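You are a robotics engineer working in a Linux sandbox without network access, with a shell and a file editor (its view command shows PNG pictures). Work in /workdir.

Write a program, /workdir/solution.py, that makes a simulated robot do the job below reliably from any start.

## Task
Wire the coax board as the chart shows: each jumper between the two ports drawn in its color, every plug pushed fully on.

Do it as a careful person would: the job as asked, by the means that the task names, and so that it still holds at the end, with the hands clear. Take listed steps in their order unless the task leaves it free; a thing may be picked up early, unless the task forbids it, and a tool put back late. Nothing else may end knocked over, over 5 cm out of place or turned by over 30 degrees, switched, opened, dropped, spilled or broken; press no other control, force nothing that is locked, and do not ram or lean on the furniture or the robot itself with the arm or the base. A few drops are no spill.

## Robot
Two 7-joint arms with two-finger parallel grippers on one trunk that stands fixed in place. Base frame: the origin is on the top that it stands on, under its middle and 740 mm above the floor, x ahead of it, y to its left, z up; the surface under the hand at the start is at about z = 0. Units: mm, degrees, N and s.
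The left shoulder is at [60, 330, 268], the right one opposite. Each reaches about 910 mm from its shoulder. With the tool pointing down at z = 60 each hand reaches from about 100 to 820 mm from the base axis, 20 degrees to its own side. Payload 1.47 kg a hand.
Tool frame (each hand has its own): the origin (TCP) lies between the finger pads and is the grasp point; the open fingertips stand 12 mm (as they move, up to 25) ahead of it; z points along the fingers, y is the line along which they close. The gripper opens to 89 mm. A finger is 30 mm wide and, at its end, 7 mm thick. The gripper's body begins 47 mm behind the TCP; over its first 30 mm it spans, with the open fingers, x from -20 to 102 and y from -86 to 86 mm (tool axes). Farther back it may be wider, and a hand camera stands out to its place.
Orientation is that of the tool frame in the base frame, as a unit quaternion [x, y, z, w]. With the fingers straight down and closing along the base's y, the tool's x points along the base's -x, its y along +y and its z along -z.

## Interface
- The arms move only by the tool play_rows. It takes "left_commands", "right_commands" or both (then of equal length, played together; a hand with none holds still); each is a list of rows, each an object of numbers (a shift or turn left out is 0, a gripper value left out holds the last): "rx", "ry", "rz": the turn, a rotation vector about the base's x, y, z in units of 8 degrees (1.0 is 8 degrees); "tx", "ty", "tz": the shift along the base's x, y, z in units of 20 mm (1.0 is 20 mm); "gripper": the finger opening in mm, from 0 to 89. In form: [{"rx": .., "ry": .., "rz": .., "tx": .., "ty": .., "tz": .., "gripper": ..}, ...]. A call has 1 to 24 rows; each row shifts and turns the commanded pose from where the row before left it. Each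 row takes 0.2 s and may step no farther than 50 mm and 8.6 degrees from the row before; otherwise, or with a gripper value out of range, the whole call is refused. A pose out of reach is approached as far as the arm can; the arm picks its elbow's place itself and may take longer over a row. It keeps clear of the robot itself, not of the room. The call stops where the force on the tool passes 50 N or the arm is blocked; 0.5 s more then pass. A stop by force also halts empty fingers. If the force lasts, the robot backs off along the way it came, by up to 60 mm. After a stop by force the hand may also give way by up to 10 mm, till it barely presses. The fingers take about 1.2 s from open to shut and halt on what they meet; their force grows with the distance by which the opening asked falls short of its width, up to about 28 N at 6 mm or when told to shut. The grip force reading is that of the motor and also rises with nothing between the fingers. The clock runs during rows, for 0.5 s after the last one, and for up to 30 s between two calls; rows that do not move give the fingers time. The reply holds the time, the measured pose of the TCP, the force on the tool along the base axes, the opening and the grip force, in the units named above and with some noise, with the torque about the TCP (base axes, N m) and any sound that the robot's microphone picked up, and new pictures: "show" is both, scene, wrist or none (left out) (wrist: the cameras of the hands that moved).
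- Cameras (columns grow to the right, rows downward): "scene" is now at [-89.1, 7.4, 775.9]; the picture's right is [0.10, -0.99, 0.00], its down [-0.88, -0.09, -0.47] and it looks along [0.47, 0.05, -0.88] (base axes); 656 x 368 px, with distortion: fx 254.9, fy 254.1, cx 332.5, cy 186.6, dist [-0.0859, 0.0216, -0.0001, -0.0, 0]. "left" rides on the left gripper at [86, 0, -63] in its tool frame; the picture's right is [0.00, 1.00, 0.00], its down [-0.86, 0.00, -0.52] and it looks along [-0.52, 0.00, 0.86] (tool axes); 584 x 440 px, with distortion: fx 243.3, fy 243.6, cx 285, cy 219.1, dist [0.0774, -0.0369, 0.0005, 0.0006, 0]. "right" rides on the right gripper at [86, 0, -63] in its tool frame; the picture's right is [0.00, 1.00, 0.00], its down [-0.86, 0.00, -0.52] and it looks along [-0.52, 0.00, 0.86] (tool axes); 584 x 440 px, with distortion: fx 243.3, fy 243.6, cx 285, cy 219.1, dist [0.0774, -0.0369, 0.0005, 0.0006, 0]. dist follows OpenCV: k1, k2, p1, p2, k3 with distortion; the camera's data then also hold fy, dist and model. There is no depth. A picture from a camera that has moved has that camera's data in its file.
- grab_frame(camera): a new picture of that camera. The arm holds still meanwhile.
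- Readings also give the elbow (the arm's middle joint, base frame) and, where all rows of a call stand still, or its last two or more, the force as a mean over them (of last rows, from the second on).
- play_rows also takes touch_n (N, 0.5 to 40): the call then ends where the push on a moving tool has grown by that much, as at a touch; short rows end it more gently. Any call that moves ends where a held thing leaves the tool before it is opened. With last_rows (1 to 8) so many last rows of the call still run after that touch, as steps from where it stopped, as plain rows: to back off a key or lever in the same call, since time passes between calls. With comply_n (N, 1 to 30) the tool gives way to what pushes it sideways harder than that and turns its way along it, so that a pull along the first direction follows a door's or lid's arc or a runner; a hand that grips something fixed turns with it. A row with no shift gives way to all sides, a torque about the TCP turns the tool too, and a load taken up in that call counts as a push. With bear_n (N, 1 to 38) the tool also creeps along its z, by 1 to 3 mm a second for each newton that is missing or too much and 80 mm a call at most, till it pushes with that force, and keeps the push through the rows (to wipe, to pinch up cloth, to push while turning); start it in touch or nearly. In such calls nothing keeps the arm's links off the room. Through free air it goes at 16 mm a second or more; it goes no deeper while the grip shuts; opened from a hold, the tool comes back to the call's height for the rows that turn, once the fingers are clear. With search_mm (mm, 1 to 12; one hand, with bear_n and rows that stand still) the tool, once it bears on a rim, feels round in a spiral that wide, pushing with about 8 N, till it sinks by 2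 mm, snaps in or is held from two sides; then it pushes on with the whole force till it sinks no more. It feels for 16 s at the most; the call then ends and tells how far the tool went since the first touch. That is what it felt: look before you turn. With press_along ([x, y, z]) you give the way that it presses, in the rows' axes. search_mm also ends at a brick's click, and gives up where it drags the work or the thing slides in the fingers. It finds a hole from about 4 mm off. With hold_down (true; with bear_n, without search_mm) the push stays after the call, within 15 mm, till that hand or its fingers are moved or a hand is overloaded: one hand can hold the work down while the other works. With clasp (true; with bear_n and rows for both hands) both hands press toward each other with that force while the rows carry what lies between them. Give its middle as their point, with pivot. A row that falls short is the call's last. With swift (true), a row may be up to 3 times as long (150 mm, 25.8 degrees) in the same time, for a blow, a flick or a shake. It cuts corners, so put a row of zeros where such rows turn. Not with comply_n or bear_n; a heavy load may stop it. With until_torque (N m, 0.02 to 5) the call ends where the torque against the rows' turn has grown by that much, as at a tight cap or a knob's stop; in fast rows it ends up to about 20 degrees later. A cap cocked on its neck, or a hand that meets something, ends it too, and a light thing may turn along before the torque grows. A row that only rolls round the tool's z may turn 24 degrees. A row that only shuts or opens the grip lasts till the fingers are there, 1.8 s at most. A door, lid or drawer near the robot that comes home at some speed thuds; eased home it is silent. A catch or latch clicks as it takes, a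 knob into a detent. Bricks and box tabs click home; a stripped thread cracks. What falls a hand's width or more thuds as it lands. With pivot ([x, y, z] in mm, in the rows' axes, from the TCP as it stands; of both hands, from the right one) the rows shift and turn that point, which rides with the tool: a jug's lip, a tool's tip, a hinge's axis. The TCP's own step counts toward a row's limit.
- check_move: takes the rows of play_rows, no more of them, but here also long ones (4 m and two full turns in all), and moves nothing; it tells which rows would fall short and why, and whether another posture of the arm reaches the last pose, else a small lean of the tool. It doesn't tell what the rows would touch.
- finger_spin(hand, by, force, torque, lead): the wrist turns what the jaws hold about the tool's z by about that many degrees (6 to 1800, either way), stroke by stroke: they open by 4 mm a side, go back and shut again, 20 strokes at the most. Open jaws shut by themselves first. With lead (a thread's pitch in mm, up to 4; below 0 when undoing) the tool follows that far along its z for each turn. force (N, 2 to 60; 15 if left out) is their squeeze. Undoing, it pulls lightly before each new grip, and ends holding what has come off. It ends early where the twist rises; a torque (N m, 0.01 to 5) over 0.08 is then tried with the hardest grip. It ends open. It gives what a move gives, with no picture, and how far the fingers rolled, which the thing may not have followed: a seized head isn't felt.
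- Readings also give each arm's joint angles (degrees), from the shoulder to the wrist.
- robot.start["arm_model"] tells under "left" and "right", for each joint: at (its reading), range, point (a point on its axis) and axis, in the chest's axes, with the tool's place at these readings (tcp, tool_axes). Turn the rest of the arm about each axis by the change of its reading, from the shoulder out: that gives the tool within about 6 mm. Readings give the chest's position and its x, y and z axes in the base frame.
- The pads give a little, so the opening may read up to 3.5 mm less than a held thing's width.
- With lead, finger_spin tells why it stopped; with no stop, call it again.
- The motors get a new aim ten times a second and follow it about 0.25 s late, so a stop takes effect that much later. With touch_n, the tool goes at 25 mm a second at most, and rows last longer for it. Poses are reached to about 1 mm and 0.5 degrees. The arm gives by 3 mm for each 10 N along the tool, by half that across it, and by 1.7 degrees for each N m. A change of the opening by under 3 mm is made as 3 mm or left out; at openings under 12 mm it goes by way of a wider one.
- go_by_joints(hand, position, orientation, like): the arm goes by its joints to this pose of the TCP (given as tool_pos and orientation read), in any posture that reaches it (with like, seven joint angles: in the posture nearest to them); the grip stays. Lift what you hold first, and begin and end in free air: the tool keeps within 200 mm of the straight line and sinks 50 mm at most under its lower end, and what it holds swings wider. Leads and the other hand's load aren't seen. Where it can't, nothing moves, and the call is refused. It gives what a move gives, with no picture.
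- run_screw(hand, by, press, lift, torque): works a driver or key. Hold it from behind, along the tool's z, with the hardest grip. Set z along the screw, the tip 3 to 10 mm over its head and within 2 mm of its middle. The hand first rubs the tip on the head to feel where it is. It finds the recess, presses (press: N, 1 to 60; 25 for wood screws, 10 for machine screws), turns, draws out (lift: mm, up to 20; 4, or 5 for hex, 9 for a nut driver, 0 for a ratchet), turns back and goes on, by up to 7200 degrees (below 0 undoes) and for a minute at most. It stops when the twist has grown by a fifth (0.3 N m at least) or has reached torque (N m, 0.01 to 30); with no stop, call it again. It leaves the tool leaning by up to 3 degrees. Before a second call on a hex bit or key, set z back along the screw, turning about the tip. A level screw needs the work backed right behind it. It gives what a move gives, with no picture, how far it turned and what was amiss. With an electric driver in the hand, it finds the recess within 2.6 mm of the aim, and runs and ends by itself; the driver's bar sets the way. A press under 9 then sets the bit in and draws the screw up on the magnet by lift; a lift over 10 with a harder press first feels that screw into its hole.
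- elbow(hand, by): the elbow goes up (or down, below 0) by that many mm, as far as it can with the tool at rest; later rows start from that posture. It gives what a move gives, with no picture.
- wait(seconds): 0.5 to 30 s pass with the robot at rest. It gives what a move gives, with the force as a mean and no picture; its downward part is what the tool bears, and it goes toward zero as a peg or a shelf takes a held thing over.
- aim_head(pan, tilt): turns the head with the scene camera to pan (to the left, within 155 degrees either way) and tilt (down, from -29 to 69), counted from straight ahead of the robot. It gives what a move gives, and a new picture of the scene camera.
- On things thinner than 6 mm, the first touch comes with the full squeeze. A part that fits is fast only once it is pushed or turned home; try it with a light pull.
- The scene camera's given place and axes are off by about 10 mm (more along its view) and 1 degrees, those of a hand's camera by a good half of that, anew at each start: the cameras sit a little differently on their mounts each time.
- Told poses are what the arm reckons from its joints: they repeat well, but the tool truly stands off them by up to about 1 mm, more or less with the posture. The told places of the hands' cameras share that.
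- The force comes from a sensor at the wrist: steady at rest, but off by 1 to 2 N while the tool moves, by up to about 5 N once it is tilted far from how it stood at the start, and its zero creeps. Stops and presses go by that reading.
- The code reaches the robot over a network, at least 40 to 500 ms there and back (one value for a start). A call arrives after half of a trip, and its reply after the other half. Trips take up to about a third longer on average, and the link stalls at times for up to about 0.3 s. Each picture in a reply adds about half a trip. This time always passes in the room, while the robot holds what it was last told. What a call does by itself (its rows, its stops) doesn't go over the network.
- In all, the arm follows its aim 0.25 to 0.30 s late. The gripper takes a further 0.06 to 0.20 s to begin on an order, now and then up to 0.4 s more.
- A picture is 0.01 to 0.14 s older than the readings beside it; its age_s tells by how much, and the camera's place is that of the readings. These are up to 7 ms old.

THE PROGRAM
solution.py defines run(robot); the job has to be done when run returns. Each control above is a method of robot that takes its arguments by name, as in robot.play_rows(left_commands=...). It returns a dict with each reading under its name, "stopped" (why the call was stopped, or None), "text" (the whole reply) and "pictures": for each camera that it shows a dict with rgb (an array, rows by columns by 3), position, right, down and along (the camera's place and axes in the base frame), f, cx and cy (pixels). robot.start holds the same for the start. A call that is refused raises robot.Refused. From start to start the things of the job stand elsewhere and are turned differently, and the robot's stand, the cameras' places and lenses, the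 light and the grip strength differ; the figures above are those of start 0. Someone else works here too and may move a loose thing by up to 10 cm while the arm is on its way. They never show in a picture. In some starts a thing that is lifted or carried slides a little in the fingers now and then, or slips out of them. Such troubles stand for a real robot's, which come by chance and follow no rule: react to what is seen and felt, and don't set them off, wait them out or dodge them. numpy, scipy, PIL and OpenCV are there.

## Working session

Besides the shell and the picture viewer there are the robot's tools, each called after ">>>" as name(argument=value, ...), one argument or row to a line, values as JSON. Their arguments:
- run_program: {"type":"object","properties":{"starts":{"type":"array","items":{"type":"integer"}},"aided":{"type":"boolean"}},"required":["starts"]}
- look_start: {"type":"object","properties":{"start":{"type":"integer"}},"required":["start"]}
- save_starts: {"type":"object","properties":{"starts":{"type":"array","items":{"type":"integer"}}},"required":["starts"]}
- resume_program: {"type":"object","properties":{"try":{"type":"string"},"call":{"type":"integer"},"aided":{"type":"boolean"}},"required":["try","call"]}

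Start 0 reads:
time_s: 0.0
left_tool_pos: [398.7, 484.6, 326.7]
left_orientation: [-0.001, 1.0, 0.0, 0.001]
left_contact_force: [0.0, 0.0, 0.0]
left_wrist_torque: [0.0, 0.0, 0.0]
left_width: 88.8
left_finger_force: 0.1
left_joint angles: [-50.8, -22.6, 21.4, 121.3, 8.2, 80.0, 147.7]
left_elbow: [31.9, 265.9, 557.2]
right_tool_pos: [387.2, 60.7, 326.1]
right_orientation: [0.0, 1.0, 0.0, 0.0]
right_contact_force: [0.0, 0.0, 0.0]
right_wrist_torque: [0.0, 0.0, 0.0]
right_width: 88.8
right_finger_force: 0.0
right_joint angles: [46.2, 6.1, 4.2, 93.6, -0.5, 80.3, -129.6]
right_elbow: [114.8, -266.8, 553.9]
chest position: [-0.1, -0.2, 268.1]
chest axes: [[1.0, 0.0, 0.0], [0.0, 1.0, 0.0], [0.0, 0.0, 1.0]]
head pan, tilt: [5.9, 62.0]
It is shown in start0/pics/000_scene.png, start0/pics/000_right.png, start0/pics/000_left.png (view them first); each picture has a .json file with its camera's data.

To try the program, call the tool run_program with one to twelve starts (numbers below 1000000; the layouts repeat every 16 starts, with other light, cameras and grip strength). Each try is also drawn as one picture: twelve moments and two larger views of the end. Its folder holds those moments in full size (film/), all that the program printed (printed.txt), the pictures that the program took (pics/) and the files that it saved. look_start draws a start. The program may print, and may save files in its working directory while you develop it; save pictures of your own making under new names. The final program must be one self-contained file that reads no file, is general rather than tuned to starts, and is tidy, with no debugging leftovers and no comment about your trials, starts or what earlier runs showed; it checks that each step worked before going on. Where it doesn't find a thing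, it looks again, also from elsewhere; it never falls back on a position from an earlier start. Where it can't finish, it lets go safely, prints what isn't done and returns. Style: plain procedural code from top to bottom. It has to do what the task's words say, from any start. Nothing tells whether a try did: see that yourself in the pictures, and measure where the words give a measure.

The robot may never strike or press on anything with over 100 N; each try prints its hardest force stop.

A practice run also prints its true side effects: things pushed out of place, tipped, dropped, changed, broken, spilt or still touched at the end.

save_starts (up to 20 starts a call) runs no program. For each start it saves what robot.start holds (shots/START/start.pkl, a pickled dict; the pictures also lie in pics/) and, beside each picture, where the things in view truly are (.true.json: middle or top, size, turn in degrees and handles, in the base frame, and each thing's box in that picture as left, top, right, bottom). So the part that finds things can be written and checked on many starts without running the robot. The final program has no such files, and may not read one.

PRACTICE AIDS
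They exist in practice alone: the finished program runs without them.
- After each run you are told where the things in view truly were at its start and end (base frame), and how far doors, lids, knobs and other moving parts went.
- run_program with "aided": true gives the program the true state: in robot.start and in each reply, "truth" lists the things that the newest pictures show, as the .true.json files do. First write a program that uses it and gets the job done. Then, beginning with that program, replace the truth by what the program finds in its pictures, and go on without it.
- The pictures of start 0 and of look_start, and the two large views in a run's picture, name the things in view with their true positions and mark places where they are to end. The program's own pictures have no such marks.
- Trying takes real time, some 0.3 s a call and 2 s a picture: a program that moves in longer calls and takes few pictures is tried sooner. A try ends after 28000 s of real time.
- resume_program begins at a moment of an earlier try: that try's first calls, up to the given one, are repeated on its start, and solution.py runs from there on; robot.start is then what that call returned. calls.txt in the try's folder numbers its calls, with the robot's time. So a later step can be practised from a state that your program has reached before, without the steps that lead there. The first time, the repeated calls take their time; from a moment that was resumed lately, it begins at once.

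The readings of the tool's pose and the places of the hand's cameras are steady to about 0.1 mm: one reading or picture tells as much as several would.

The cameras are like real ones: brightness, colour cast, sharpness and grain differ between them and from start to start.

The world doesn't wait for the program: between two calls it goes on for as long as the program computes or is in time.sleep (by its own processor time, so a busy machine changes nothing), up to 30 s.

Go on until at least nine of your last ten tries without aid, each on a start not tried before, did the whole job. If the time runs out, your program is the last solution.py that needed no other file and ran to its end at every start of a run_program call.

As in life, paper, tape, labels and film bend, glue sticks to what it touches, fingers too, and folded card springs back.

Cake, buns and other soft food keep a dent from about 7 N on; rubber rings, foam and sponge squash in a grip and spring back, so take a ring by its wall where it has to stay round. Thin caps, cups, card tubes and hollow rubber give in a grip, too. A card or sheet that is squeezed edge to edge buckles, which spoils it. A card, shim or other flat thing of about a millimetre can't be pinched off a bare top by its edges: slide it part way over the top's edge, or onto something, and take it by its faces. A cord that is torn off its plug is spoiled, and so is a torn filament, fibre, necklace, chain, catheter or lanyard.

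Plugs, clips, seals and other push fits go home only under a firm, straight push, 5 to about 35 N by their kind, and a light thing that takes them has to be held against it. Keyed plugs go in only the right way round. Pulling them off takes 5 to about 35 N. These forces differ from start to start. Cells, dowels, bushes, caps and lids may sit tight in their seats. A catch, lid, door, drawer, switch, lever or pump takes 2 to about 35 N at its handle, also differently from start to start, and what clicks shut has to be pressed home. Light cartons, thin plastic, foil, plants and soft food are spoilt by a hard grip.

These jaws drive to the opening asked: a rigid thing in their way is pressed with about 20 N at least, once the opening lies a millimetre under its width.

```bash
cd /workdir; ls -laR . | head -50; for f in start0/pics/*.json; do echo $f; cat $f; echo; done; nproc; free -g; python3 -V; python3 -c "import cv2, scipy, numpy; print(cv2.__version__, scipy.__version__, numpy.__version__)"
```

```text
.:
total 16
drwxr-xr-x  4 agent agent 4096 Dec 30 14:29 .
drwxr-xr-x 22 root  root  4096 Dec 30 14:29 ..
drwxr-xr-x  2 agent agent 4096 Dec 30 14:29 pics
drwxr-xr-x  3 agent agent 4096 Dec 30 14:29 start0

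./pics:
total 8
drwxr-xr-x 2 agent agent 4096 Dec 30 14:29 .
drwxr-xr-x 4 agent agent 4096 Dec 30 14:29 ..

./start0:
total 12
drwxr-xr-x 3 agent agent 4096 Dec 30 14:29 .
drwxr-xr-x 4 agent agent 4096 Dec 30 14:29 ..
drwxr-xr-x 2 agent agent 4096 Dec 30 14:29 pics

./start0/pics:
total 1220
drwxr-xr-x 2 agent agent   4096 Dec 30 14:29 .
drwxr-xr-x 3 agent agent   4096 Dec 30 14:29 ..
-rw-r--r-- 1 agent agent    269 Jan  1  1970 000_left.json
-rw-r--r-- 1 agent agent 401493 Jan  1  1970 000_left.png
-rw-r--r-- 1 agent agent    267 Jan  1  1970 000_right.json
-rw-r--r-- 1 agent agent 433895 Jan  1  1970 000_right.png
-rw-r--r-- 1 agent agent    270 Jan  1  1970 000_scene.json
-rw-r--r-- 1 agent agent 386333 Jan  1  1970 000_scene.png
start0/pics/000_left.json
{"position": [312.3, 484.2, 390.6], "right": [-0.0035, 1.0, 0.0009], "down": [0.8548, 0.0025, 0.519], "along": [0.5189, 0.0025, -0.8548], "f": 243.3, "cx": 285.0, "cy": 219.1, "fy": 243.6, "dist": [0.0774, -0.0369, 0.0005, 0.0006, 0], "model": "radial", "age_s": 0.111}
start0/pics/000_right.json
{"position": [301.2, 61.3, 389.2], "right": [-0.0014, 1.0, 0.0008], "down": [0.8554, 0.0008, 0.518], "along": [0.518, 0.0014, -0.8554], "f": 243.3, "cx": 285.0, "cy": 219.1, "fy": 243.6, "dist": [0.0774, -0.0369, 0.0005, 0.0006, 0], "model": "radial", "age_s": 0.096}
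start0/pics/000_scene.json
{"position": [-89.1, 7.4, 775.9], "right": [0.1034, -0.9946, 0.0], "down": [-0.8785, -0.0913, -0.4689], "along": [0.4664, 0.0485, -0.8832], "f": 254.9, "cx": 332.5, "cy": 186.6, "fy": 254.1, "dist": [-0.0859, 0.0216, -0.0001, -0.0, 0], "model": "radial", "age_s": 0.103}
2
               total        used        free      shared  buff/cache   available
Mem:               3           0           3           0           0           3
Swap:              0           0           0
Python 3.13.15
4.12.0 1.16.1 2.3.5
```

View /workdir/start0/pics/000_scene.png

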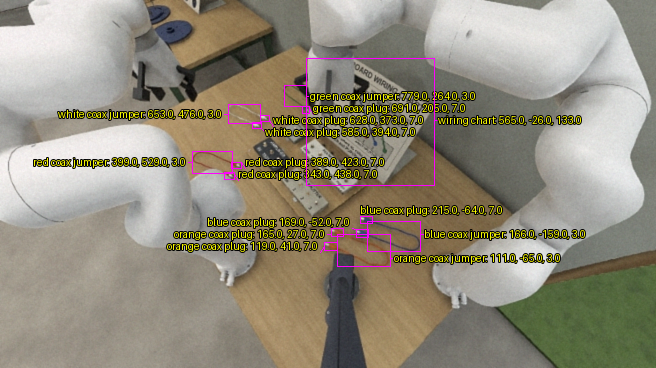

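View /workdir/start0/pics/000_right.png

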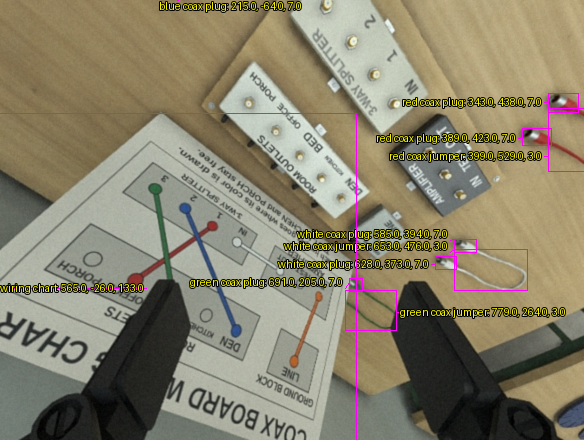

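View /workdir/start0/pics/000_left.png

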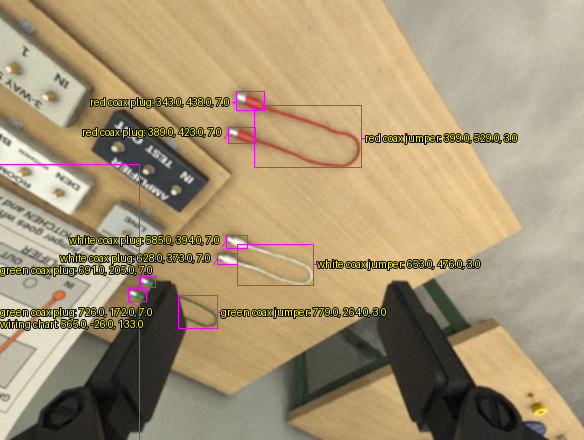

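>>> save_starts(
  starts=[0,1,2,3,4,5,6,7,8,9,10,11,12,13,14,15],
)

```text
shots/0: start.pkl, pics/000_scene.true.json, pics/000_right.true.json, pics/000_left.true.json
shots/1: start.pkl, pics/000_scene.true.json, pics/000_right.true.json, pics/000_left.true.json
shots/2: start.pkl, pics/000_scene.true.json, pics/000_right.true.json, pics/000_left.true.json
shots/3: start.pkl, pics/000_scene.true.json, pics/000_right.true.json, pics/000_left.true.json
shots/4: start.pkl, pics/000_scene.true.json, pics/000_right.true.json, pics/000_left.true.json
shots/5: start.pkl, pics/000_scene.true.json, pics/000_right.true.json, pics/000_left.true.json
shots/6: start.pkl, pics/000_scene.true.json, pics/000_right.true.json, pics/000_left.true.json
shots/7: start.pkl, pics/000_scene.true.json, pics/000_right.true.json, pics/000_left.true.json
shots/8: start.pkl, pics/000_scene.true.json, pics/000_right.true.json, pics/000_left.true.json
shots/9: start.pkl, pics/000_scene.true.json, pics/000_right.true.json, pics/000_left.true.json
shots/10: start.pkl, pics/000_scene.true.json, pics/000_right.true.json, pics/000_left.true.json
shots/11: start.pkl, pics/000_scene.true.json, pics/000_right.true.json, pics/000_left.true.json
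shots/12: start.pkl, pics/000_scene.true.json, pics/000_right.true.json, pics/000_left.true.json
shots/13: start.pkl, pics/000_scene.true.json, pics/000_right.true.json, pics/000_left.true.json
shots/14: start.pkl, pics/000_scene.true.json, pics/000_right.true.json, pics/000_left.true.json
shots/15: start.pkl, pics/000_scene.true.json, pics/000_right.true.json, pics/000_left.true.json
```

>>> look_start(
  start=1,
)

```text
time_s: 0.0
left_tool_pos: [427.8, 469.6, 331.6]
left_orientation: [0.001, 1.0, 0.0, 0.0]
left_contact_force: [0.0, 0.0, 0.0]
left_wrist_torque: [0.0, 0.0, 0.0]
left_width: 88.8
left_finger_force: 0.1
left_joint angles: [-32.5, -16.9, 10.0, 117.0, 2.9, 79.7, 156.4]
left_elbow: [34.8, 302.9, 563.1]
right_tool_pos: [384.6, 74.8, 351.8]
right_orientation: [0.0, 1.0, -0.001, 0.0]
right_contact_force: [0.0, 0.0, 0.0]
right_wrist_torque: [0.0, 0.0, 0.0]
right_width: 88.8
right_finger_force: 0.2
right_joint angles: [47.7, 8.6, 4.0, 86.3, -0.6, 85.3, -128.2]
right_elbow: [120.9, -257.1, 549.9]
chest position: [-0.0, 0.0, 268.1]
chest axes: [[1.0, 0.0, 0.0], [0.0, 1.0, 0.0], [0.0, 0.0, 1.0]]
head pan, tilt: [41.1, 66.8]
pictures: runs/002_start1/pics/000_scene.png, runs/002_start1/pics/000_right.png, runs/002_start1/pics/000_left.png
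```

```bash
cd /workdir; ls shots/0 shots/0/pics; cat shots/0/pics/000_scene.true.json; echo; cat shots/0/pics/000_right.true.json; python3 -c "
import pickle
d=pickle.load(open('shots/0/start.pkl','rb'))
for k,v in d.items():
    if k=='pictures':
        for c,p in v.items(): print(c,{a:(b.shape if hasattr(b,'shape') else b) for a,b in p.items()})
    else: print(k,':',v)
"
```

```text
shots/0:
pics
start.pkl

shots/0/pics:
000_left.json
000_left.png
000_left.true.json
000_right.json
000_right.png
000_right.true.json
000_scene.json
000_scene.png
000_scene.true.json
{"time_s": 0.0, "things": [{"name": "orange coax jumper", "centre": [111.0, -65.0, 3.0], "corners": [[75.0, -123.0, 2.0], [108.0, -132.0, 2.0], [159.0, 9.0, 7.0], [113.0, 23.0, 7.0]], "top_z": 7.0, "box": [337, 234, 390, 266]}, {"name": "orange coax plug", "centre": [119.0, 41.0, 7.0], "size": [15.0, 15.0, 38.0], "yaw": 60.0, "tilt": 90, "foot_top_z": [0.0, 15.0], "box": [324, 242, 337, 250]}, {"name": "orange coax plug", "centre": [165.0, 27.0, 7.0], "size": [15.0, 15.0, 38.0], "yaw": 13.0, "tilt": 90, "foot_top_z": [0.0, 15.0], "box": [331, 228, 343, 236]}, {"name": "white coax jumper", "centre": [653.0, 476.0, 3.0], "corners": [[594.0, 411.0, 7.0], [636.0, 390.0, 7.0], [699.0, 528.0, 2.0], [663.0, 540.0, 2.0]], "top_z": 7.0, "box": [228, 104, 260, 123]}, {"name": "white coax plug", "centre": [585.0, 394.0, 7.0], "size": [15.0, 15.0, 38.0], "yaw": -17.0, "tilt": 90, "foot_top_z": [0.0, 15.0], "box": [252, 122, 261, 128]}, {"name": "white coax plug", "centre": [628.0, 373.0, 7.0], "size": [15.0, 15.0, 38.0], "yaw": 148.0, "tilt": 90, "foot_top_z": [0.0, 15.0], "box": [260, 115, 269, 121]}, {"name": "red coax jumper", "centre": [399.0, 529.0, 3.0], "corners": [[349.0, 456.0, 7.0], [395.0, 440.0, 7.0], [435.0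, 589.0, 2.0], [402.0, 601.0, 2.0]], "top_z": 7.0, "box": [192, 151, 232, 173]}, {"name": "red coax plug", "centre": [343.0, 438.0, 7.0], "size": [15.0, 15.0, 38.0], "yaw": 1.0, "tilt": 90, "foot_top_z": [0.0, 15.0], "box": [224, 172, 234, 179]}, {"name": "red coax plug", "centre": [389.0, 423.0, 7.0], "size": [15.0, 15.0, 38.0], "yaw": 155.0, "tilt": 90, "foot_top_z": [0.0, 15.0], "box": [231, 162, 241, 168]}, {"name": "blue coax jumper", "centre": [166.0, -159.0, 3.0], "corners": [[130.0, -219.0, 2.0], [168.0, -228.0, 2.0], [210.0, -82.0, 7.0], [164.0, -70.0, 7.0]], "top_z": 7.0, "box": [367, 221, 420, 251]}, {"name": "blue coax plug", "centre": [169.0, -52.0, 7.0], "size": [15.0, 15.0, 38.0], "yaw": 29.0, "tilt": 90, "foot_top_z": [0.0, 15.0], "box": [356, 229, 368, 237]}, {"name": "blue coax plug", "centre": [215.0, -64.0, 7.0], "size": [15.0, 15.0, 38.0], "yaw": -4.0, "tilt": 90, "foot_top_z": [0.0, 15.0], "box": [360, 216, 372, 223]}, {"name": "green coax jumper", "centre": [779.0, 264.0, 3.0], "corners": [[704.0, 219.0, 7.0], [739.0, 186.0, 7.0], [838.0, 301.0, 2.0], [811.0, 323.0, 2.0]], "top_z": 7.0, "box": [284, 85, 306, 106]}, {"name": "green coax plug", "centre": [691.0, 205.0, 7.0], "size": [15.0, 15.0, 38.0], "yaw": -34.0, "tilt": 90, "foot_top_z": [0.0, 15.0], "box": [302, 106, 309, 113]}, {"name": "green coax plug", "centre": [726.0, 172.0, 7.0], "size": [15.0, 15.0, 38.0], "yaw": 132.0, "tilt": 90, "foot_top_z": [0.0, 15.0]}, {"name": "wiring chart", "centre": [565.0, -26.0, 133.0], "size": [420.0, 193.0, 265.0], "yaw": -131.0, "tilt": 0, "foot_top_z": [0.0, 265.0], "box": [306, 58, 434, 185]}]}
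{"time_s": 0.0, "things": [{"name": "orange coax jumper", "centre": [111.0, -65.0, 3.0], "corners": [[75.0, -123.0, 2.0], [108.0, -132.0, 2.0], [159.0, 9.0, 7.0], [113.0, 23.0, 7.0]], "top_z": 7.0}, {"name": "orange coax plug", "centre": [119.0, 41.0, 7.0], "size": [15.0, 15.0, 38.0], "yaw": 60.0, "tilt": 90, "foot_top_z": [0.0, 15.0]}, {"name": "orange coax plug", "centre": [165.0, 27.0, 7.0], "size": [15.0, 15.0, 38.0], "yaw": 13.0, "tilt": 90, "foot_top_z": [0.0, 15.0]}, {"name": "white coax jumper", "centre": [653.0, 476.0, 3.0], "corners": [[594.0, 411.0, 7.0], [636.0, 390.0, 7.0], [699.0, 528.0, 2.0], [663.0, 540.0, 2.0]], "top_z": 7.0, "box": [454, 249, 527, 290]}, {"name": "white coax plug", "centre": [585.0, 394.0, 7.0], "size": [15.0, 15.0, 38.0], "yaw": -17.0, "tilt": 90, "foot_top_z": [0.0, 15.0], "box": [454, 239, 476, 252]}, {"name": "white coax plug", "centre": [628.0, 373.0, 7.0], "size": [15.0, 15.0, 38.0], "yaw": 148.0, "tilt": 90, "foot_top_z": [0.0, 15.0], "box": [435, 256, 456, 269]}, {"name": "red coax jumper", "centre": [399.0, 529.0, 3.0], "corners": [[349.0, 456.0, 7.0], [395.0, 440.0, 7.0], [435.0, 589.0, 2.0], [402.0, 601.0, 2.0]], "top_z": 7.0, "box": [548, 108, 607, 171]}, {"name": "red coax plug", "centre": [343.0, 438.0, 7.0], "size": [15.0, 15.0, 38.0], "yaw": 1.0, "tilt": 90, "foot_top_z": [0.0, 15.0], "box": [548, 93, 578, 112]}, {"name": "red coax plug", "centre": [389.0, 423.0, 7.0], "size": [15.0, 15.0, 38.0], "yaw": 155.0, "tilt": 90, "foot_top_z": [0.0, 15.0], "box": [522, 128, 551, 145]}, {"name": "blue coax jumper", "centre": [166.0, -159.0, 3.0], "corners": [[130.0, -219.0, 2.0], [168.0, -228.0, 2.0], [210.0, -82.0, 7.0], [164.0, -70.0, 7.0]], "top_z": 7.0}, {"name": "blue coax plug", "centre": [169.0, -52.0, 7.0], "size": [15.0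, 15.0, 38.0], "yaw": 29.0, "tilt": 90, "foot_top_z": [0.0, 15.0]}, {"name": "blue coax plug", "centre": [215.0, -64.0, 7.0], "size": [15.0, 15.0, 38.0], "yaw": -4.0, "tilt": 90, "foot_top_z": [0.0, 15.0], "box": [159, -28, 197, -8]}, {"name": "green coax jumper", "centre": [779.0, 264.0, 3.0], "corners": [[704.0, 219.0, 7.0], [739.0, 186.0, 7.0], [838.0, 301.0, 2.0], [811.0, 323.0, 2.0]], "top_z": 7.0, "box": [345, 290, 396, 330]}, {"name": "green coax plug", "centre": [691.0, 205.0, 7.0], "size": [15.0, 15.0, 38.0], "yaw": -34.0, "tilt": 90, "foot_top_z": [0.0, 15.0], "box": [349, 278, 362, 291]}, {"name": "green coax plug", "centre": [726.0, 172.0, 7.0], "size": [15.0, 15.0, 38.0], "yaw": 132.0, "tilt": 90, "foot_top_z": [0.0, 15.0]}, {"name": "wiring chart", "centre": [565.0, -26.0, 133.0], "size": [420.0, 193.0, 265.0], "yaw": -131.0, "tilt": 0, "foot_top_z": [0.0, 265.0], "box": [-33, 113, 356, 463]}]}stopped : None
text : time_s: 0.0
left_tool_pos: [398.7, 484.6, 326.7]
left_orientation: [-0.001, 1.0, 0.0, 0.001]
left_contact_force: [0.0, 0.0, 0.0]
left_wrist_torque: [0.0, 0.0, 0.0]
left_width: 88.8
left_finger_force: 0.1
left_joint angles: [-50.8, -22.6, 21.4, 121.3, 8.2, 80.0, 147.7]
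left_elbow: [31.9, 265.9, 557.2]
right_tool_pos: [387.2, 60.7, 326.1]
right_orientation: [0.0, 1.0, 0.0, 0.0]
right_contact_force: [0.0, 0.0, 0.0]
right_wrist_torque: [0.0, 0.0, 0.0]
right_width: 88.8
right_finger_force: 0.0
right_joint angles: [46.2, 6.1, 4.2, 93.6, -0.5, 80.3, -129.6]
right_elbow: [114.8, -266.8, 553.9]
chest position: [-0.1, -0.2, 268.1]
chest axes: [[1.0, 0.0, 0.0], [0.0, 1.0, 0.0], [0.0, 0.0, 1.0]]
head pan, tilt: [5.9, 62.0]
time_s : 0.0
left_tool_pos : [398.7, 484.6, 326.7]
left_orientation : [-0.001, 1.0, 0.0, 0.001]
left_contact_force : [0.0, 0.0, 0.0]
left_wrist_torque : [0.0, 0.0, 0.0]
left_width : 88.8
left_finger_force : 0.1
left_joint angles : [-50.8, -22.6, 21.4, 121.3, 8.2, 80.0, 147.7]
left_elbow : [31.9, 265.9, 557.2]
right_tool_pos : [387.2, 60.7, 326.1]
right_orientation : [0.0, 1.0, 0.0, 0.0]
right_contact_force : [0.0, 0.0, 0.0]
right_wrist_torque : [0.0, 0.0, 0.0]
right_width : 88.8
right_finger_force : 0.0
right_joint angles : [46.2, 6.1, 4.2, 93.6, -0.5, 80.3, -129.6]
right_elbow : [114.8, -266.8, 553.9]
chest position : [-0.1, -0.2, 268.1]
chest axes : [[1.0, 0.0, 0.0], [0.0, 1.0, 0.0], [0.0, 0.0, 1.0]]
head pan, tilt : [5.9, 62.0]
scene {'position': (3,), 'right': (3,), 'down': (3,), 'along': (3,), 'f': 254.9, 'cx': 332.5, 'cy': 186.6, 'fy': 254.1, 'dist': (5,), 'model': 'radial', 'age_s': 0.103, 'rgb': (368, 656, 3)}
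right {'position': (3,), 'right': (3,), 'down': (3,), 'along': (3,), 'f': 243.3, 'cx': 285.0, 'cy': 219.1, 'fy': 243.6, 'dist': (5,), 'model': 'radial', 'age_s': 0.096, 'rgb': (440, 584, 3)}
left {'position': (3,), 'right': (3,), 'down': (3,), 'along': (3,), 'f': 243.3, 'cx': 285.0, 'cy': 219.1, 'fy': 243.6, 'dist': (5,), 'model': 'radial', 'age_s': 0.111, 'rgb': (440, 584, 3)}
arm_model : {'left': {'at': [-50.79, -22.6, 21.36, 121.27, 8.25, 79.96, 147.71], 'range': [[-175.0, 175.0], [-116.0, 118.0], [-175.0, 175.0], [-3.0, 181.0], [-175.0, 175.0], [-95.0, 178.0], [-175.0, 175.0]], 'point': [[60.0, 330.0, 0.0], [60.0, 330.0, 0.0], [-11.2, 242.8, 270.5], [32.2, 265.6, 289.3], [334.2, 444.0, 305.6], [334.2, 444.0, 305.6], [398.5, 484.7, 208.6]], 'axis': [[0.0, 0.0, -1.0], [-0.7748, 0.6322, 0.0], [0.2429, 0.2978, -0.9232], [-0.5091, 0.8493, 0.1399], [-0.8319, -0.5272, 0.1732], [-0.5355, 0.8445, -0.0013], [-0.0017, 0.0005, 1.0]], 'slides': [False, False, False, False, False, False, False], 'tcp': [398.8, 484.6, 58.8], 'tool_axes': [[-1.0, -0.0015, -0.0017], [-0.0015, 1.0, -0.0005], [0.0017, -0.0005, -1.0]]}, 'right': {'at': [46.16, 6.06, 4.19, 93.61, -0.48, 80.34, -129.58], 'range': [[-175.0, 175.0], [-116.0, 118.0], [-175.0, 175.0], [-3.0, 181.0], [-175.0, 175.0], [-95.0, 178.0], [-175.0, 175.0]], 'point': [[60.0, -330.0, 0.0], [60.0, -330.0, 0.0], [81.4, -307.7, 291.4], [114.7, -267.5, 285.9], [338.7, 2.3, 304.9], [338.7, 2.3, 304.9], [387.1, 60.9, 207.9]], 'axis': [[0.0, 0.0, 1.0], [-0.7213, 0.6926, 0.0], [0.0731, 0.0761, 0.9944], [-0.7697, 0.6384, 0.0077], [0.6283, 0.7597, -0.1676], [-0.7706, 0.6373, -0.0005], [0.0004, -0.0002, -1.0]], 'slides': [False, False, False, False, False, False, False], 'tcp': [387.2, 60.8, 58.1], 'tool_axes': [[-1.0, 0.0003, -0.0004], [0.0003,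 1.0, -0.0002], [0.0004, -0.0002, -1.0]]}}
```

```bash
cd /workdir; mkdir -p dev; cat > dev/mont.py <<'E'
import sys,cv2,numpy as np
def mont(ims,cols,scale=1):
    ims=[cv2.imread(i) if isinstance(i,str) else i for i in ims]
    if scale!=1: ims=[cv2.resize(i,None,fx=scale,fy=scale,interpolation=cv2.INTER_CUBIC if scale>1 else cv2.INTER_AREA) for i in ims]
    h=max(i.shape[0] for i in ims);w=max(i.shape[1] for i in ims)
    rows=(len(ims)+cols-1)//cols
    o=np.zeros((rows*h,cols*w,3),np.uint8)
    for k,i in enumerate(ims):
        if i.ndim==2: i=cv2.cvtColor(i,cv2.COLOR_GRAY2BGR)
        o[k//cols*h:k//cols*h+i.shape[0],k%cols*w:k%cols*w+i.shape[1]]=i
    return o
if __name__=='__main__':
    cv2.imwrite(sys.argv[1],mont(sys.argv[4:],int(sys.argv[2]),float(sys.argv[3])))
E
python3 dev/mont.py dev/a.png 3 1 shots/{0,1,2,3,4,5,6,7,8}/pics/000_scene.png; python3 dev/mont.py dev/b.png 3 1 shots/{0,1,2,3,4,5,6,7,8}/pics/000_right.png
```

```text
(no output)
```

View /workdir/dev/a.png

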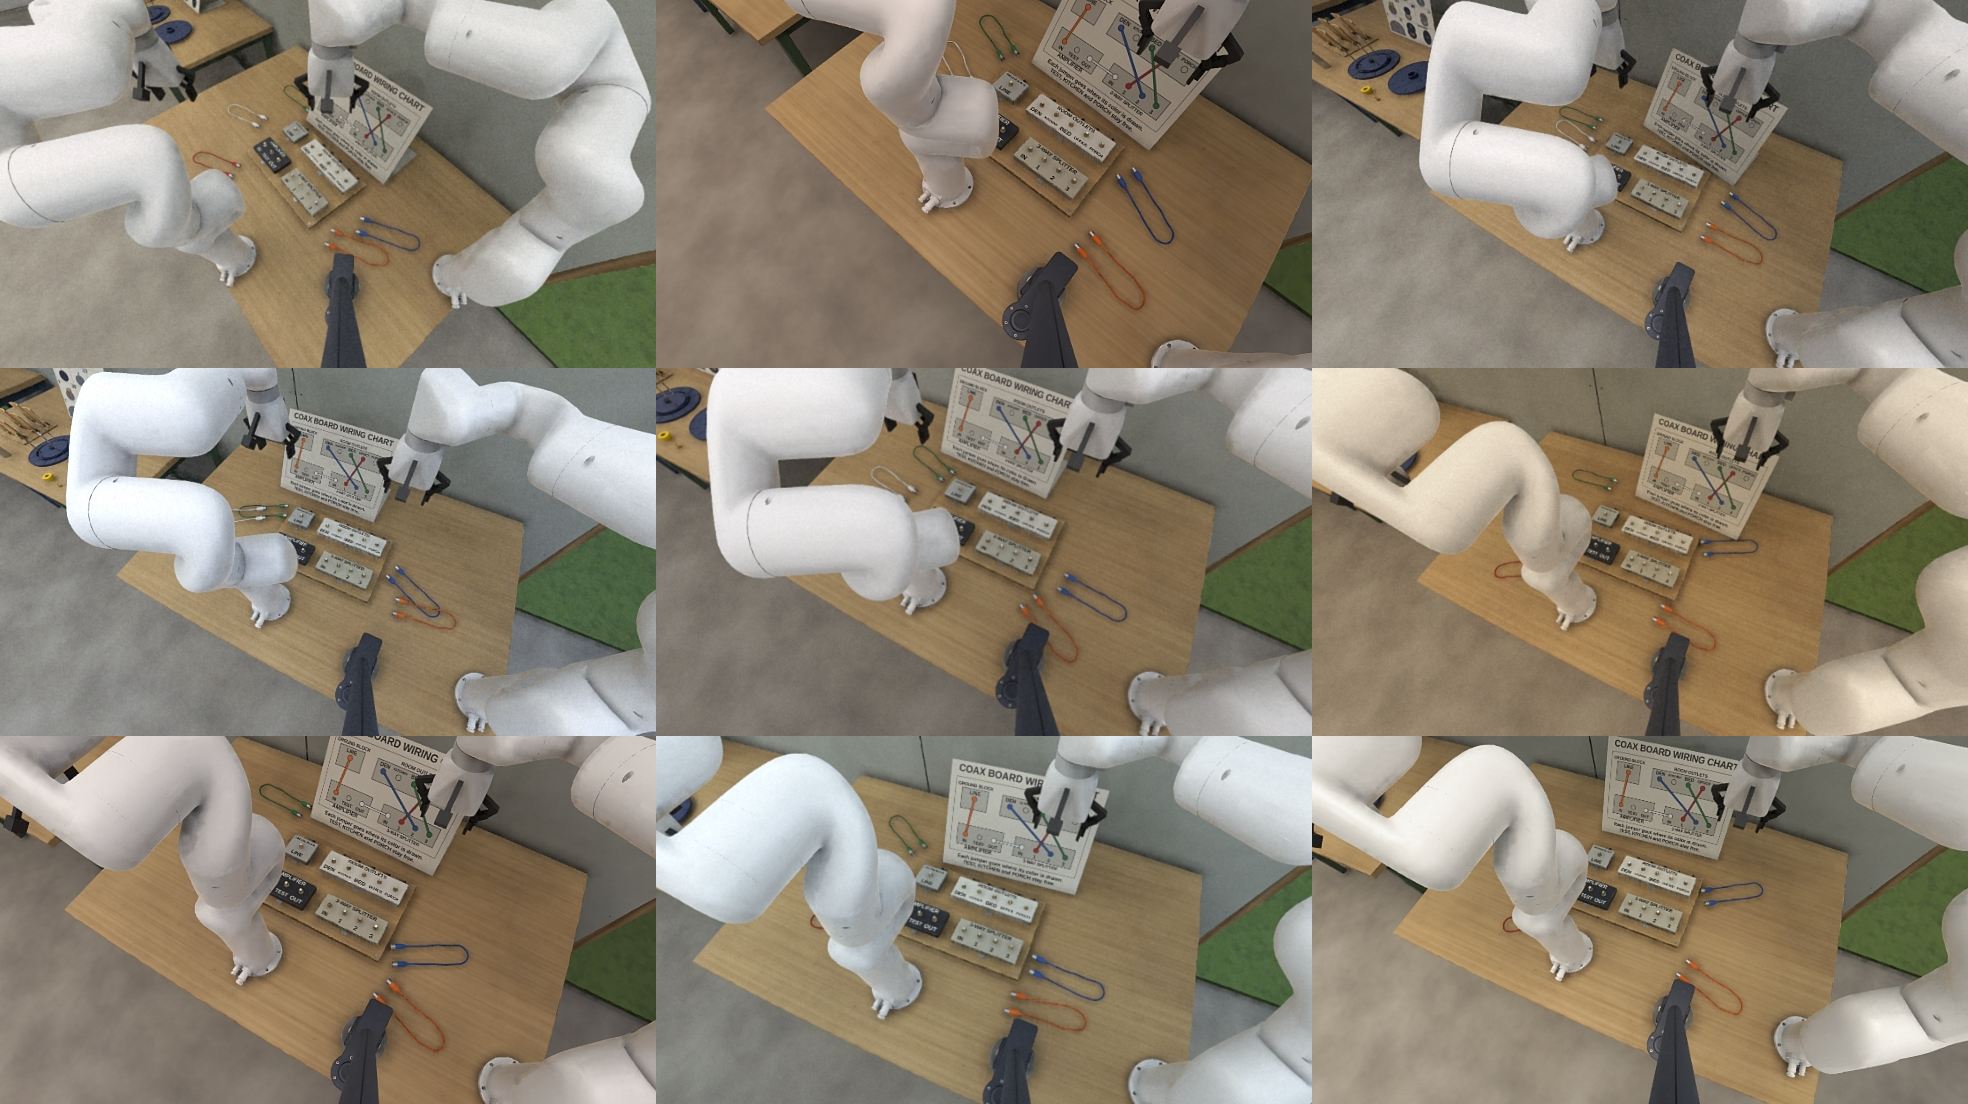

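View /workdir/dev/b.png

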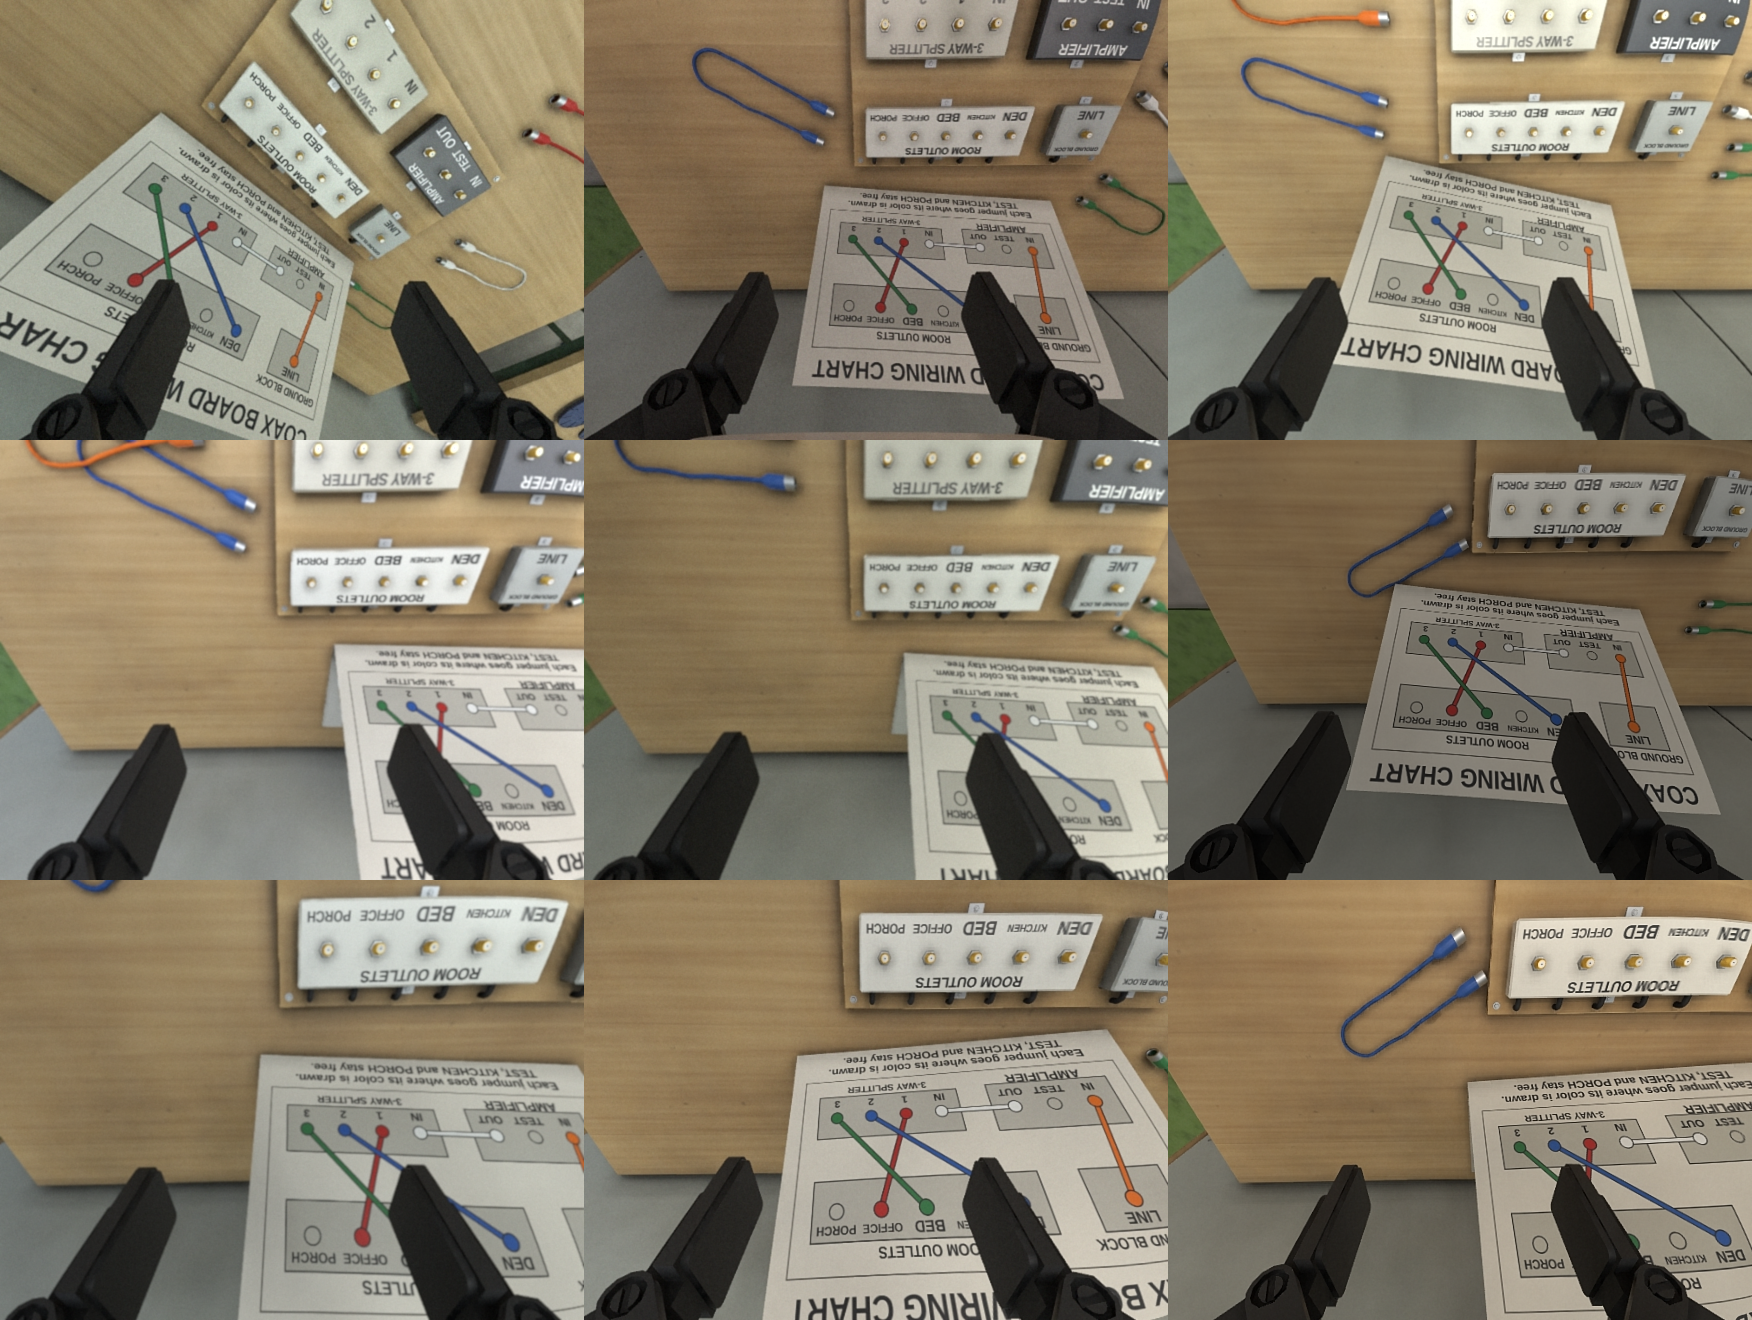

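```bash
cd /workdir; python3 dev/mont.py dev/a.png 3 1 shots/{9,10,11,12,13,14,15}/pics/000_scene.png; python3 dev/mont.py dev/b.png 3 1 shots/{9,10,11,12,13,14,15}/pics/000_right.png
python3 - <<'E'
import json,pickle,numpy as np
for s in range(16):
    d=pickle.load(open(f'shots/{s}/start.pkl','rb'))
    T={}
    print(s,'L',d['left_tool_pos'],'R',d['right_tool_pos'],d['head pan, tilt'], [round(d['pictures'][c]['f']) for c in ('scene','left','right')])
    best=None
    for c in ('scene','left','right'):
        t=json.load(open(f'shots/{s}/pics/000_{c}.true.json'))['things']
        if best is None or len(t)>len(best): best=t
    o=''
    for x in best:
        if 'jumper' in x['name']: o+=f" | {x['name'][:3]} {[int(v) for v in x['centre'][:2]]}:"
        elif 'plug' in x['name']: o+=f" {[int(v) for v in x['centre']]}"
        else: o+=f" | {x['name']} {x['centre']} {x.get('yaw')}"
    print('   ',o)
E
```

```text
0 L [398.7, 484.6, 326.7] R [387.2, 60.7, 326.1] [5.9, 62.0] [255, 243, 243]
     | ora [111, -65]: [119, 41, 7] [165, 27, 7] | whi [653, 476]: [585, 394, 7] [628, 373, 7] | red [399, 529]: [343, 438, 7] [389, 423, 7] | blu [166, -159]: [169, -52, 7] [215, -64, 7] | gre [779, 264]: [691, 205, 7] [726, 172, 7] | wiring chart [565.0, -26.0, 133.0] -131.0
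1 L [427.8, 469.6, 331.6] R [384.6, 74.8, 351.8] [41.1, 66.8] [340, 243, 243]
     | ora [138, -124]: [135, -18, 7] [182, -27, 7] | whi [370, 595]: [298, 516, 7] [340, 493, 7] | red [185, 658]: [262, 584, 7] | blu [323, -101]: [347, 3, 7] [390, -17, 7] | gre [537, 581]: [469, 499, 7] [512, 478, 7] | wiring chart [587.0, 195.0, 133.0] -94.0
2 L [365.2, 393.1, 330.9] R [385.3, 68.5, 352.7] [28.8, 62.1] [252, 243, 243]
     | ora [225, -132]: [202, -28, 7] [250, -29, 7] | whi [360, 607]: [314, 511, 7] [361, 501, 7] | blu [335, -151]: [341, -44, 7] [387, -58, 7] | gre [438, 644]: [414, 540, 7] [462, 540, 7] | wiring chart [567.0, 141.0, 133.0] -103.0
3 L [387.5, 439.9, 315.3] R [387.0, 61.0, 306.6] [26.6, 60.9] [252, 243, 243]
     | ora [228, -152]: [190, -53, 7] [237, -46, 8] | whi [294, 646]: [325, 545, 7] [366, 569, 7] | red [196, 629]: | blu [273, -97]: [292, 7, 7] [337, -10, 7] | gre [351, 581]: [371, 476, 7] [415, 496, 7] | wiring chart [592.0, 351.0, 133.0] -92.0
4 L [314.4, 476.5, 288.4] R [385.0, 73.0, 309.4] [27.2, 64.7] [288, 243, 243]
     | ora [96, -56]: [123, 47, 7] [165, 25, 7] | whi [329, 655]: [282, 560, 7] [329, 549, 7] | red [98, 559]: [169, 479, 7] | blu [237, -132]: [221, -26, 7] [269, -30, 7] | gre [474, 581]: [413, 493, 7] [458, 476, 7] | wiring chart [605.0, 340.0, 133.0] -93.0
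5 L [69.0, 730.0, 334.6] R [462.2, 20.4, 358.3] [22.9, 62.1] [258, 243, 243]
     | ora [116, -35]: [107, 71, 7] [155, 64, 7] | whi [345, 617]: [290, 526, 7] [335, 511, 7] | red [77, 583]: [104, 480, 7] [146, 502, 7] | blu [458, -78]: [389, 3, 7] [431, 26, 7] | gre [543, 565]: [518, 461, 7] [566, 461, 7] | wiring chart [602.0, 124.0, 133.0] -96.0
6 L [68.3, 730.5, 274.8] R [459.7, 53.7, 259.1] [28.8, 64.7] [323, 243, 243]
     | ora [93, -100]: [102, 6, 7] [148, -9, 7] | whi [341, 630]: [336, 522, 8] [354, 532, 7] | red [317, 632]: [220, 588, 7] [265, 532, 7] | blu [279, -79]: [206, -1, 7] [248, 23, 7] | gre [546, 587]: [506, 488, 7] [553, 481, 7] | wiring chart [603.0, 228.0, 133.0] -93.0
7 L [68.7, 730.8, 319.2] R [456.2, 76.8, 280.1] [22.2, 61.4] [310, 243, 243]
     | ora [139, -68]: [105, 35, 7] [150, 34, 7] | whi [367, 596]: [302, 511, 7] [346, 492, 7] | red [149, 584]: [138, 478, 7] [186, 484, 7] | blu [236, -91]: [220, 10, 7] [263, 16, 7] | gre [544, 588]: [466, 516, 7] [506, 489, 7] | wiring chart [579.0, 195.0, 133.0] -85.0
8 L [68.2, 730.4, 336.0] R [462.6, 11.0, 261.8] [22.5, 64.9] [287, 243, 243]
     | ora [102, -98]: [107, 8, 7] [153, -5, 7] | whi [292, 581]: [286, 474, 7] [333, 482, 7] | red [92, 503]: [119, 400, 7] [162, 422, 7] | blu [439, -71]: [363, 3, 7] [403, 30, 7] | gre [380, 658]: [364, 553, 7] [412, 556, 7] | wiring chart [614.0, 245.0, 133.0] -86.0
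9 L [68.9, 730.5, 281.9] R [462.7, 13.4, 350.7] [28.6, 62.3] [329, 243, 243]
     | ora [178, -95]: [221, 2, 7] [260, -27, 7] | whi [395, 589]: | red [213, 616]: [171, 518, 7] [218, 509, 7] | blu [304, -123]: [334, -20, 7] [376, -44, 7] | gre [430, 643]: [417, 537, 7] [465, 543, 7] | wiring chart [650.0, 148.0, 133.0] -87.0
10 L [417.2, 463.9, 324.2] R [459.8, 51.6, 265.5] [22.6, 60.7] [321, 243, 243]
     | ora [188, -10]: [158, 92, 7] [206, 95, 7] | whi [351, 587]: [348, 481, 7] [390, 489, 7] | red [295, 578]: [226, 502, 7] [263, 472, 7] | blu [336, -117]: [333, -10, 7] [380, -20, 7] | gre [502, 574]: [482, 470, 7] [530, 470, 7] | wiring chart [635.0, 127.0, 133.0] -79.0
11 L [325.8, 464.9, 357.7] R [462.9, 7.0, 324.2] [24.7, 61.2] [277, 243, 243]
     | ora [177, -45]: [100, 29, 7] [128, 46, 7] | whi [331, 626]: [303, 523, 7] [351, 521, 7] | red [211, 581]: [136, 505, 7] [177, 480, 7] | blu [234, -88]: [269, 9, 7] [312, -9, 7] | gre [579, 579]: [524, 488, 7] [569, 473, 7] | wiring chart [556.0, 151.0, 133.0] -100.0
12 L [69.0, 730.3, 359.3] R [460.9, 40.9, 268.5] [32.9, 67.0] [309, 243, 243]
     | ora [75, -138]: [107, -37, 7] [149, -61, 7] | whi [244, 592]: [261, 487, 7] [306, 505, 7] | red [65, 586]: [67, 480, 7] [114, 491, 7] | blu [415, -126]: [368, -30, 7] [414, -19, 7] | gre [409, 588]: | wiring chart [562.0, 281.0, 133.0] -94.0
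13 L [383.4, 513.2, 286.2] R [461.0, 35.0, 251.3] [31.4, 61.4] [277, 243, 243]
     | ora [212, -40]: [146, 43, 7] [189, 64, 7] | whi [351, 589]: [332, 484, 7] [380, 487, 7] | red [224, 655]: [223, 548, 7] [270, 559, 7] | blu [434, -145]: [373, -57, 7] [417, -39, 7] | gre [445, 589]: [416, 487, 7] [464, 484, 7] | wiring chart [655.0, 304.0, 133.0] -89.0
14 L [68.8, 730.5, 306.5] R [385.5, 68.7, 349.8] [29.0, 63.8] [320, 243, 243]
     | ora [119, -43]: [78, 55, 7] [125, 63, 7] | whi [314, 601]: [283, 498, 7] [331, 496, 7] | red [70, 605]: [97, 502, 7] [139, 524, 7] | blu [468, -93]: [397, -12, 7] [439, 11, 7] | gre [352, 678]: [322, 576, 7] [370, 573, 7] | wiring chart [573.0, 381.0, 133.0] -91.0
15 L [360.1, 471.7, 340.0] R [462.6, 16.3, 330.0] [29.7, 65.6] [285, 243, 243]
     | ora [93, -115]: [107, -9, 7] [152, -26, 7] | whi [346, 614]: [296, 520, 7] [342, 507, 7] | blu [430, -73]: [348, -4, 7] [386, 25, 7] | gre [477, 602]: [403, 526, 7] [444, 501, 7] | wiring chart [619.0, 335.0, 133.0] -95.0
```

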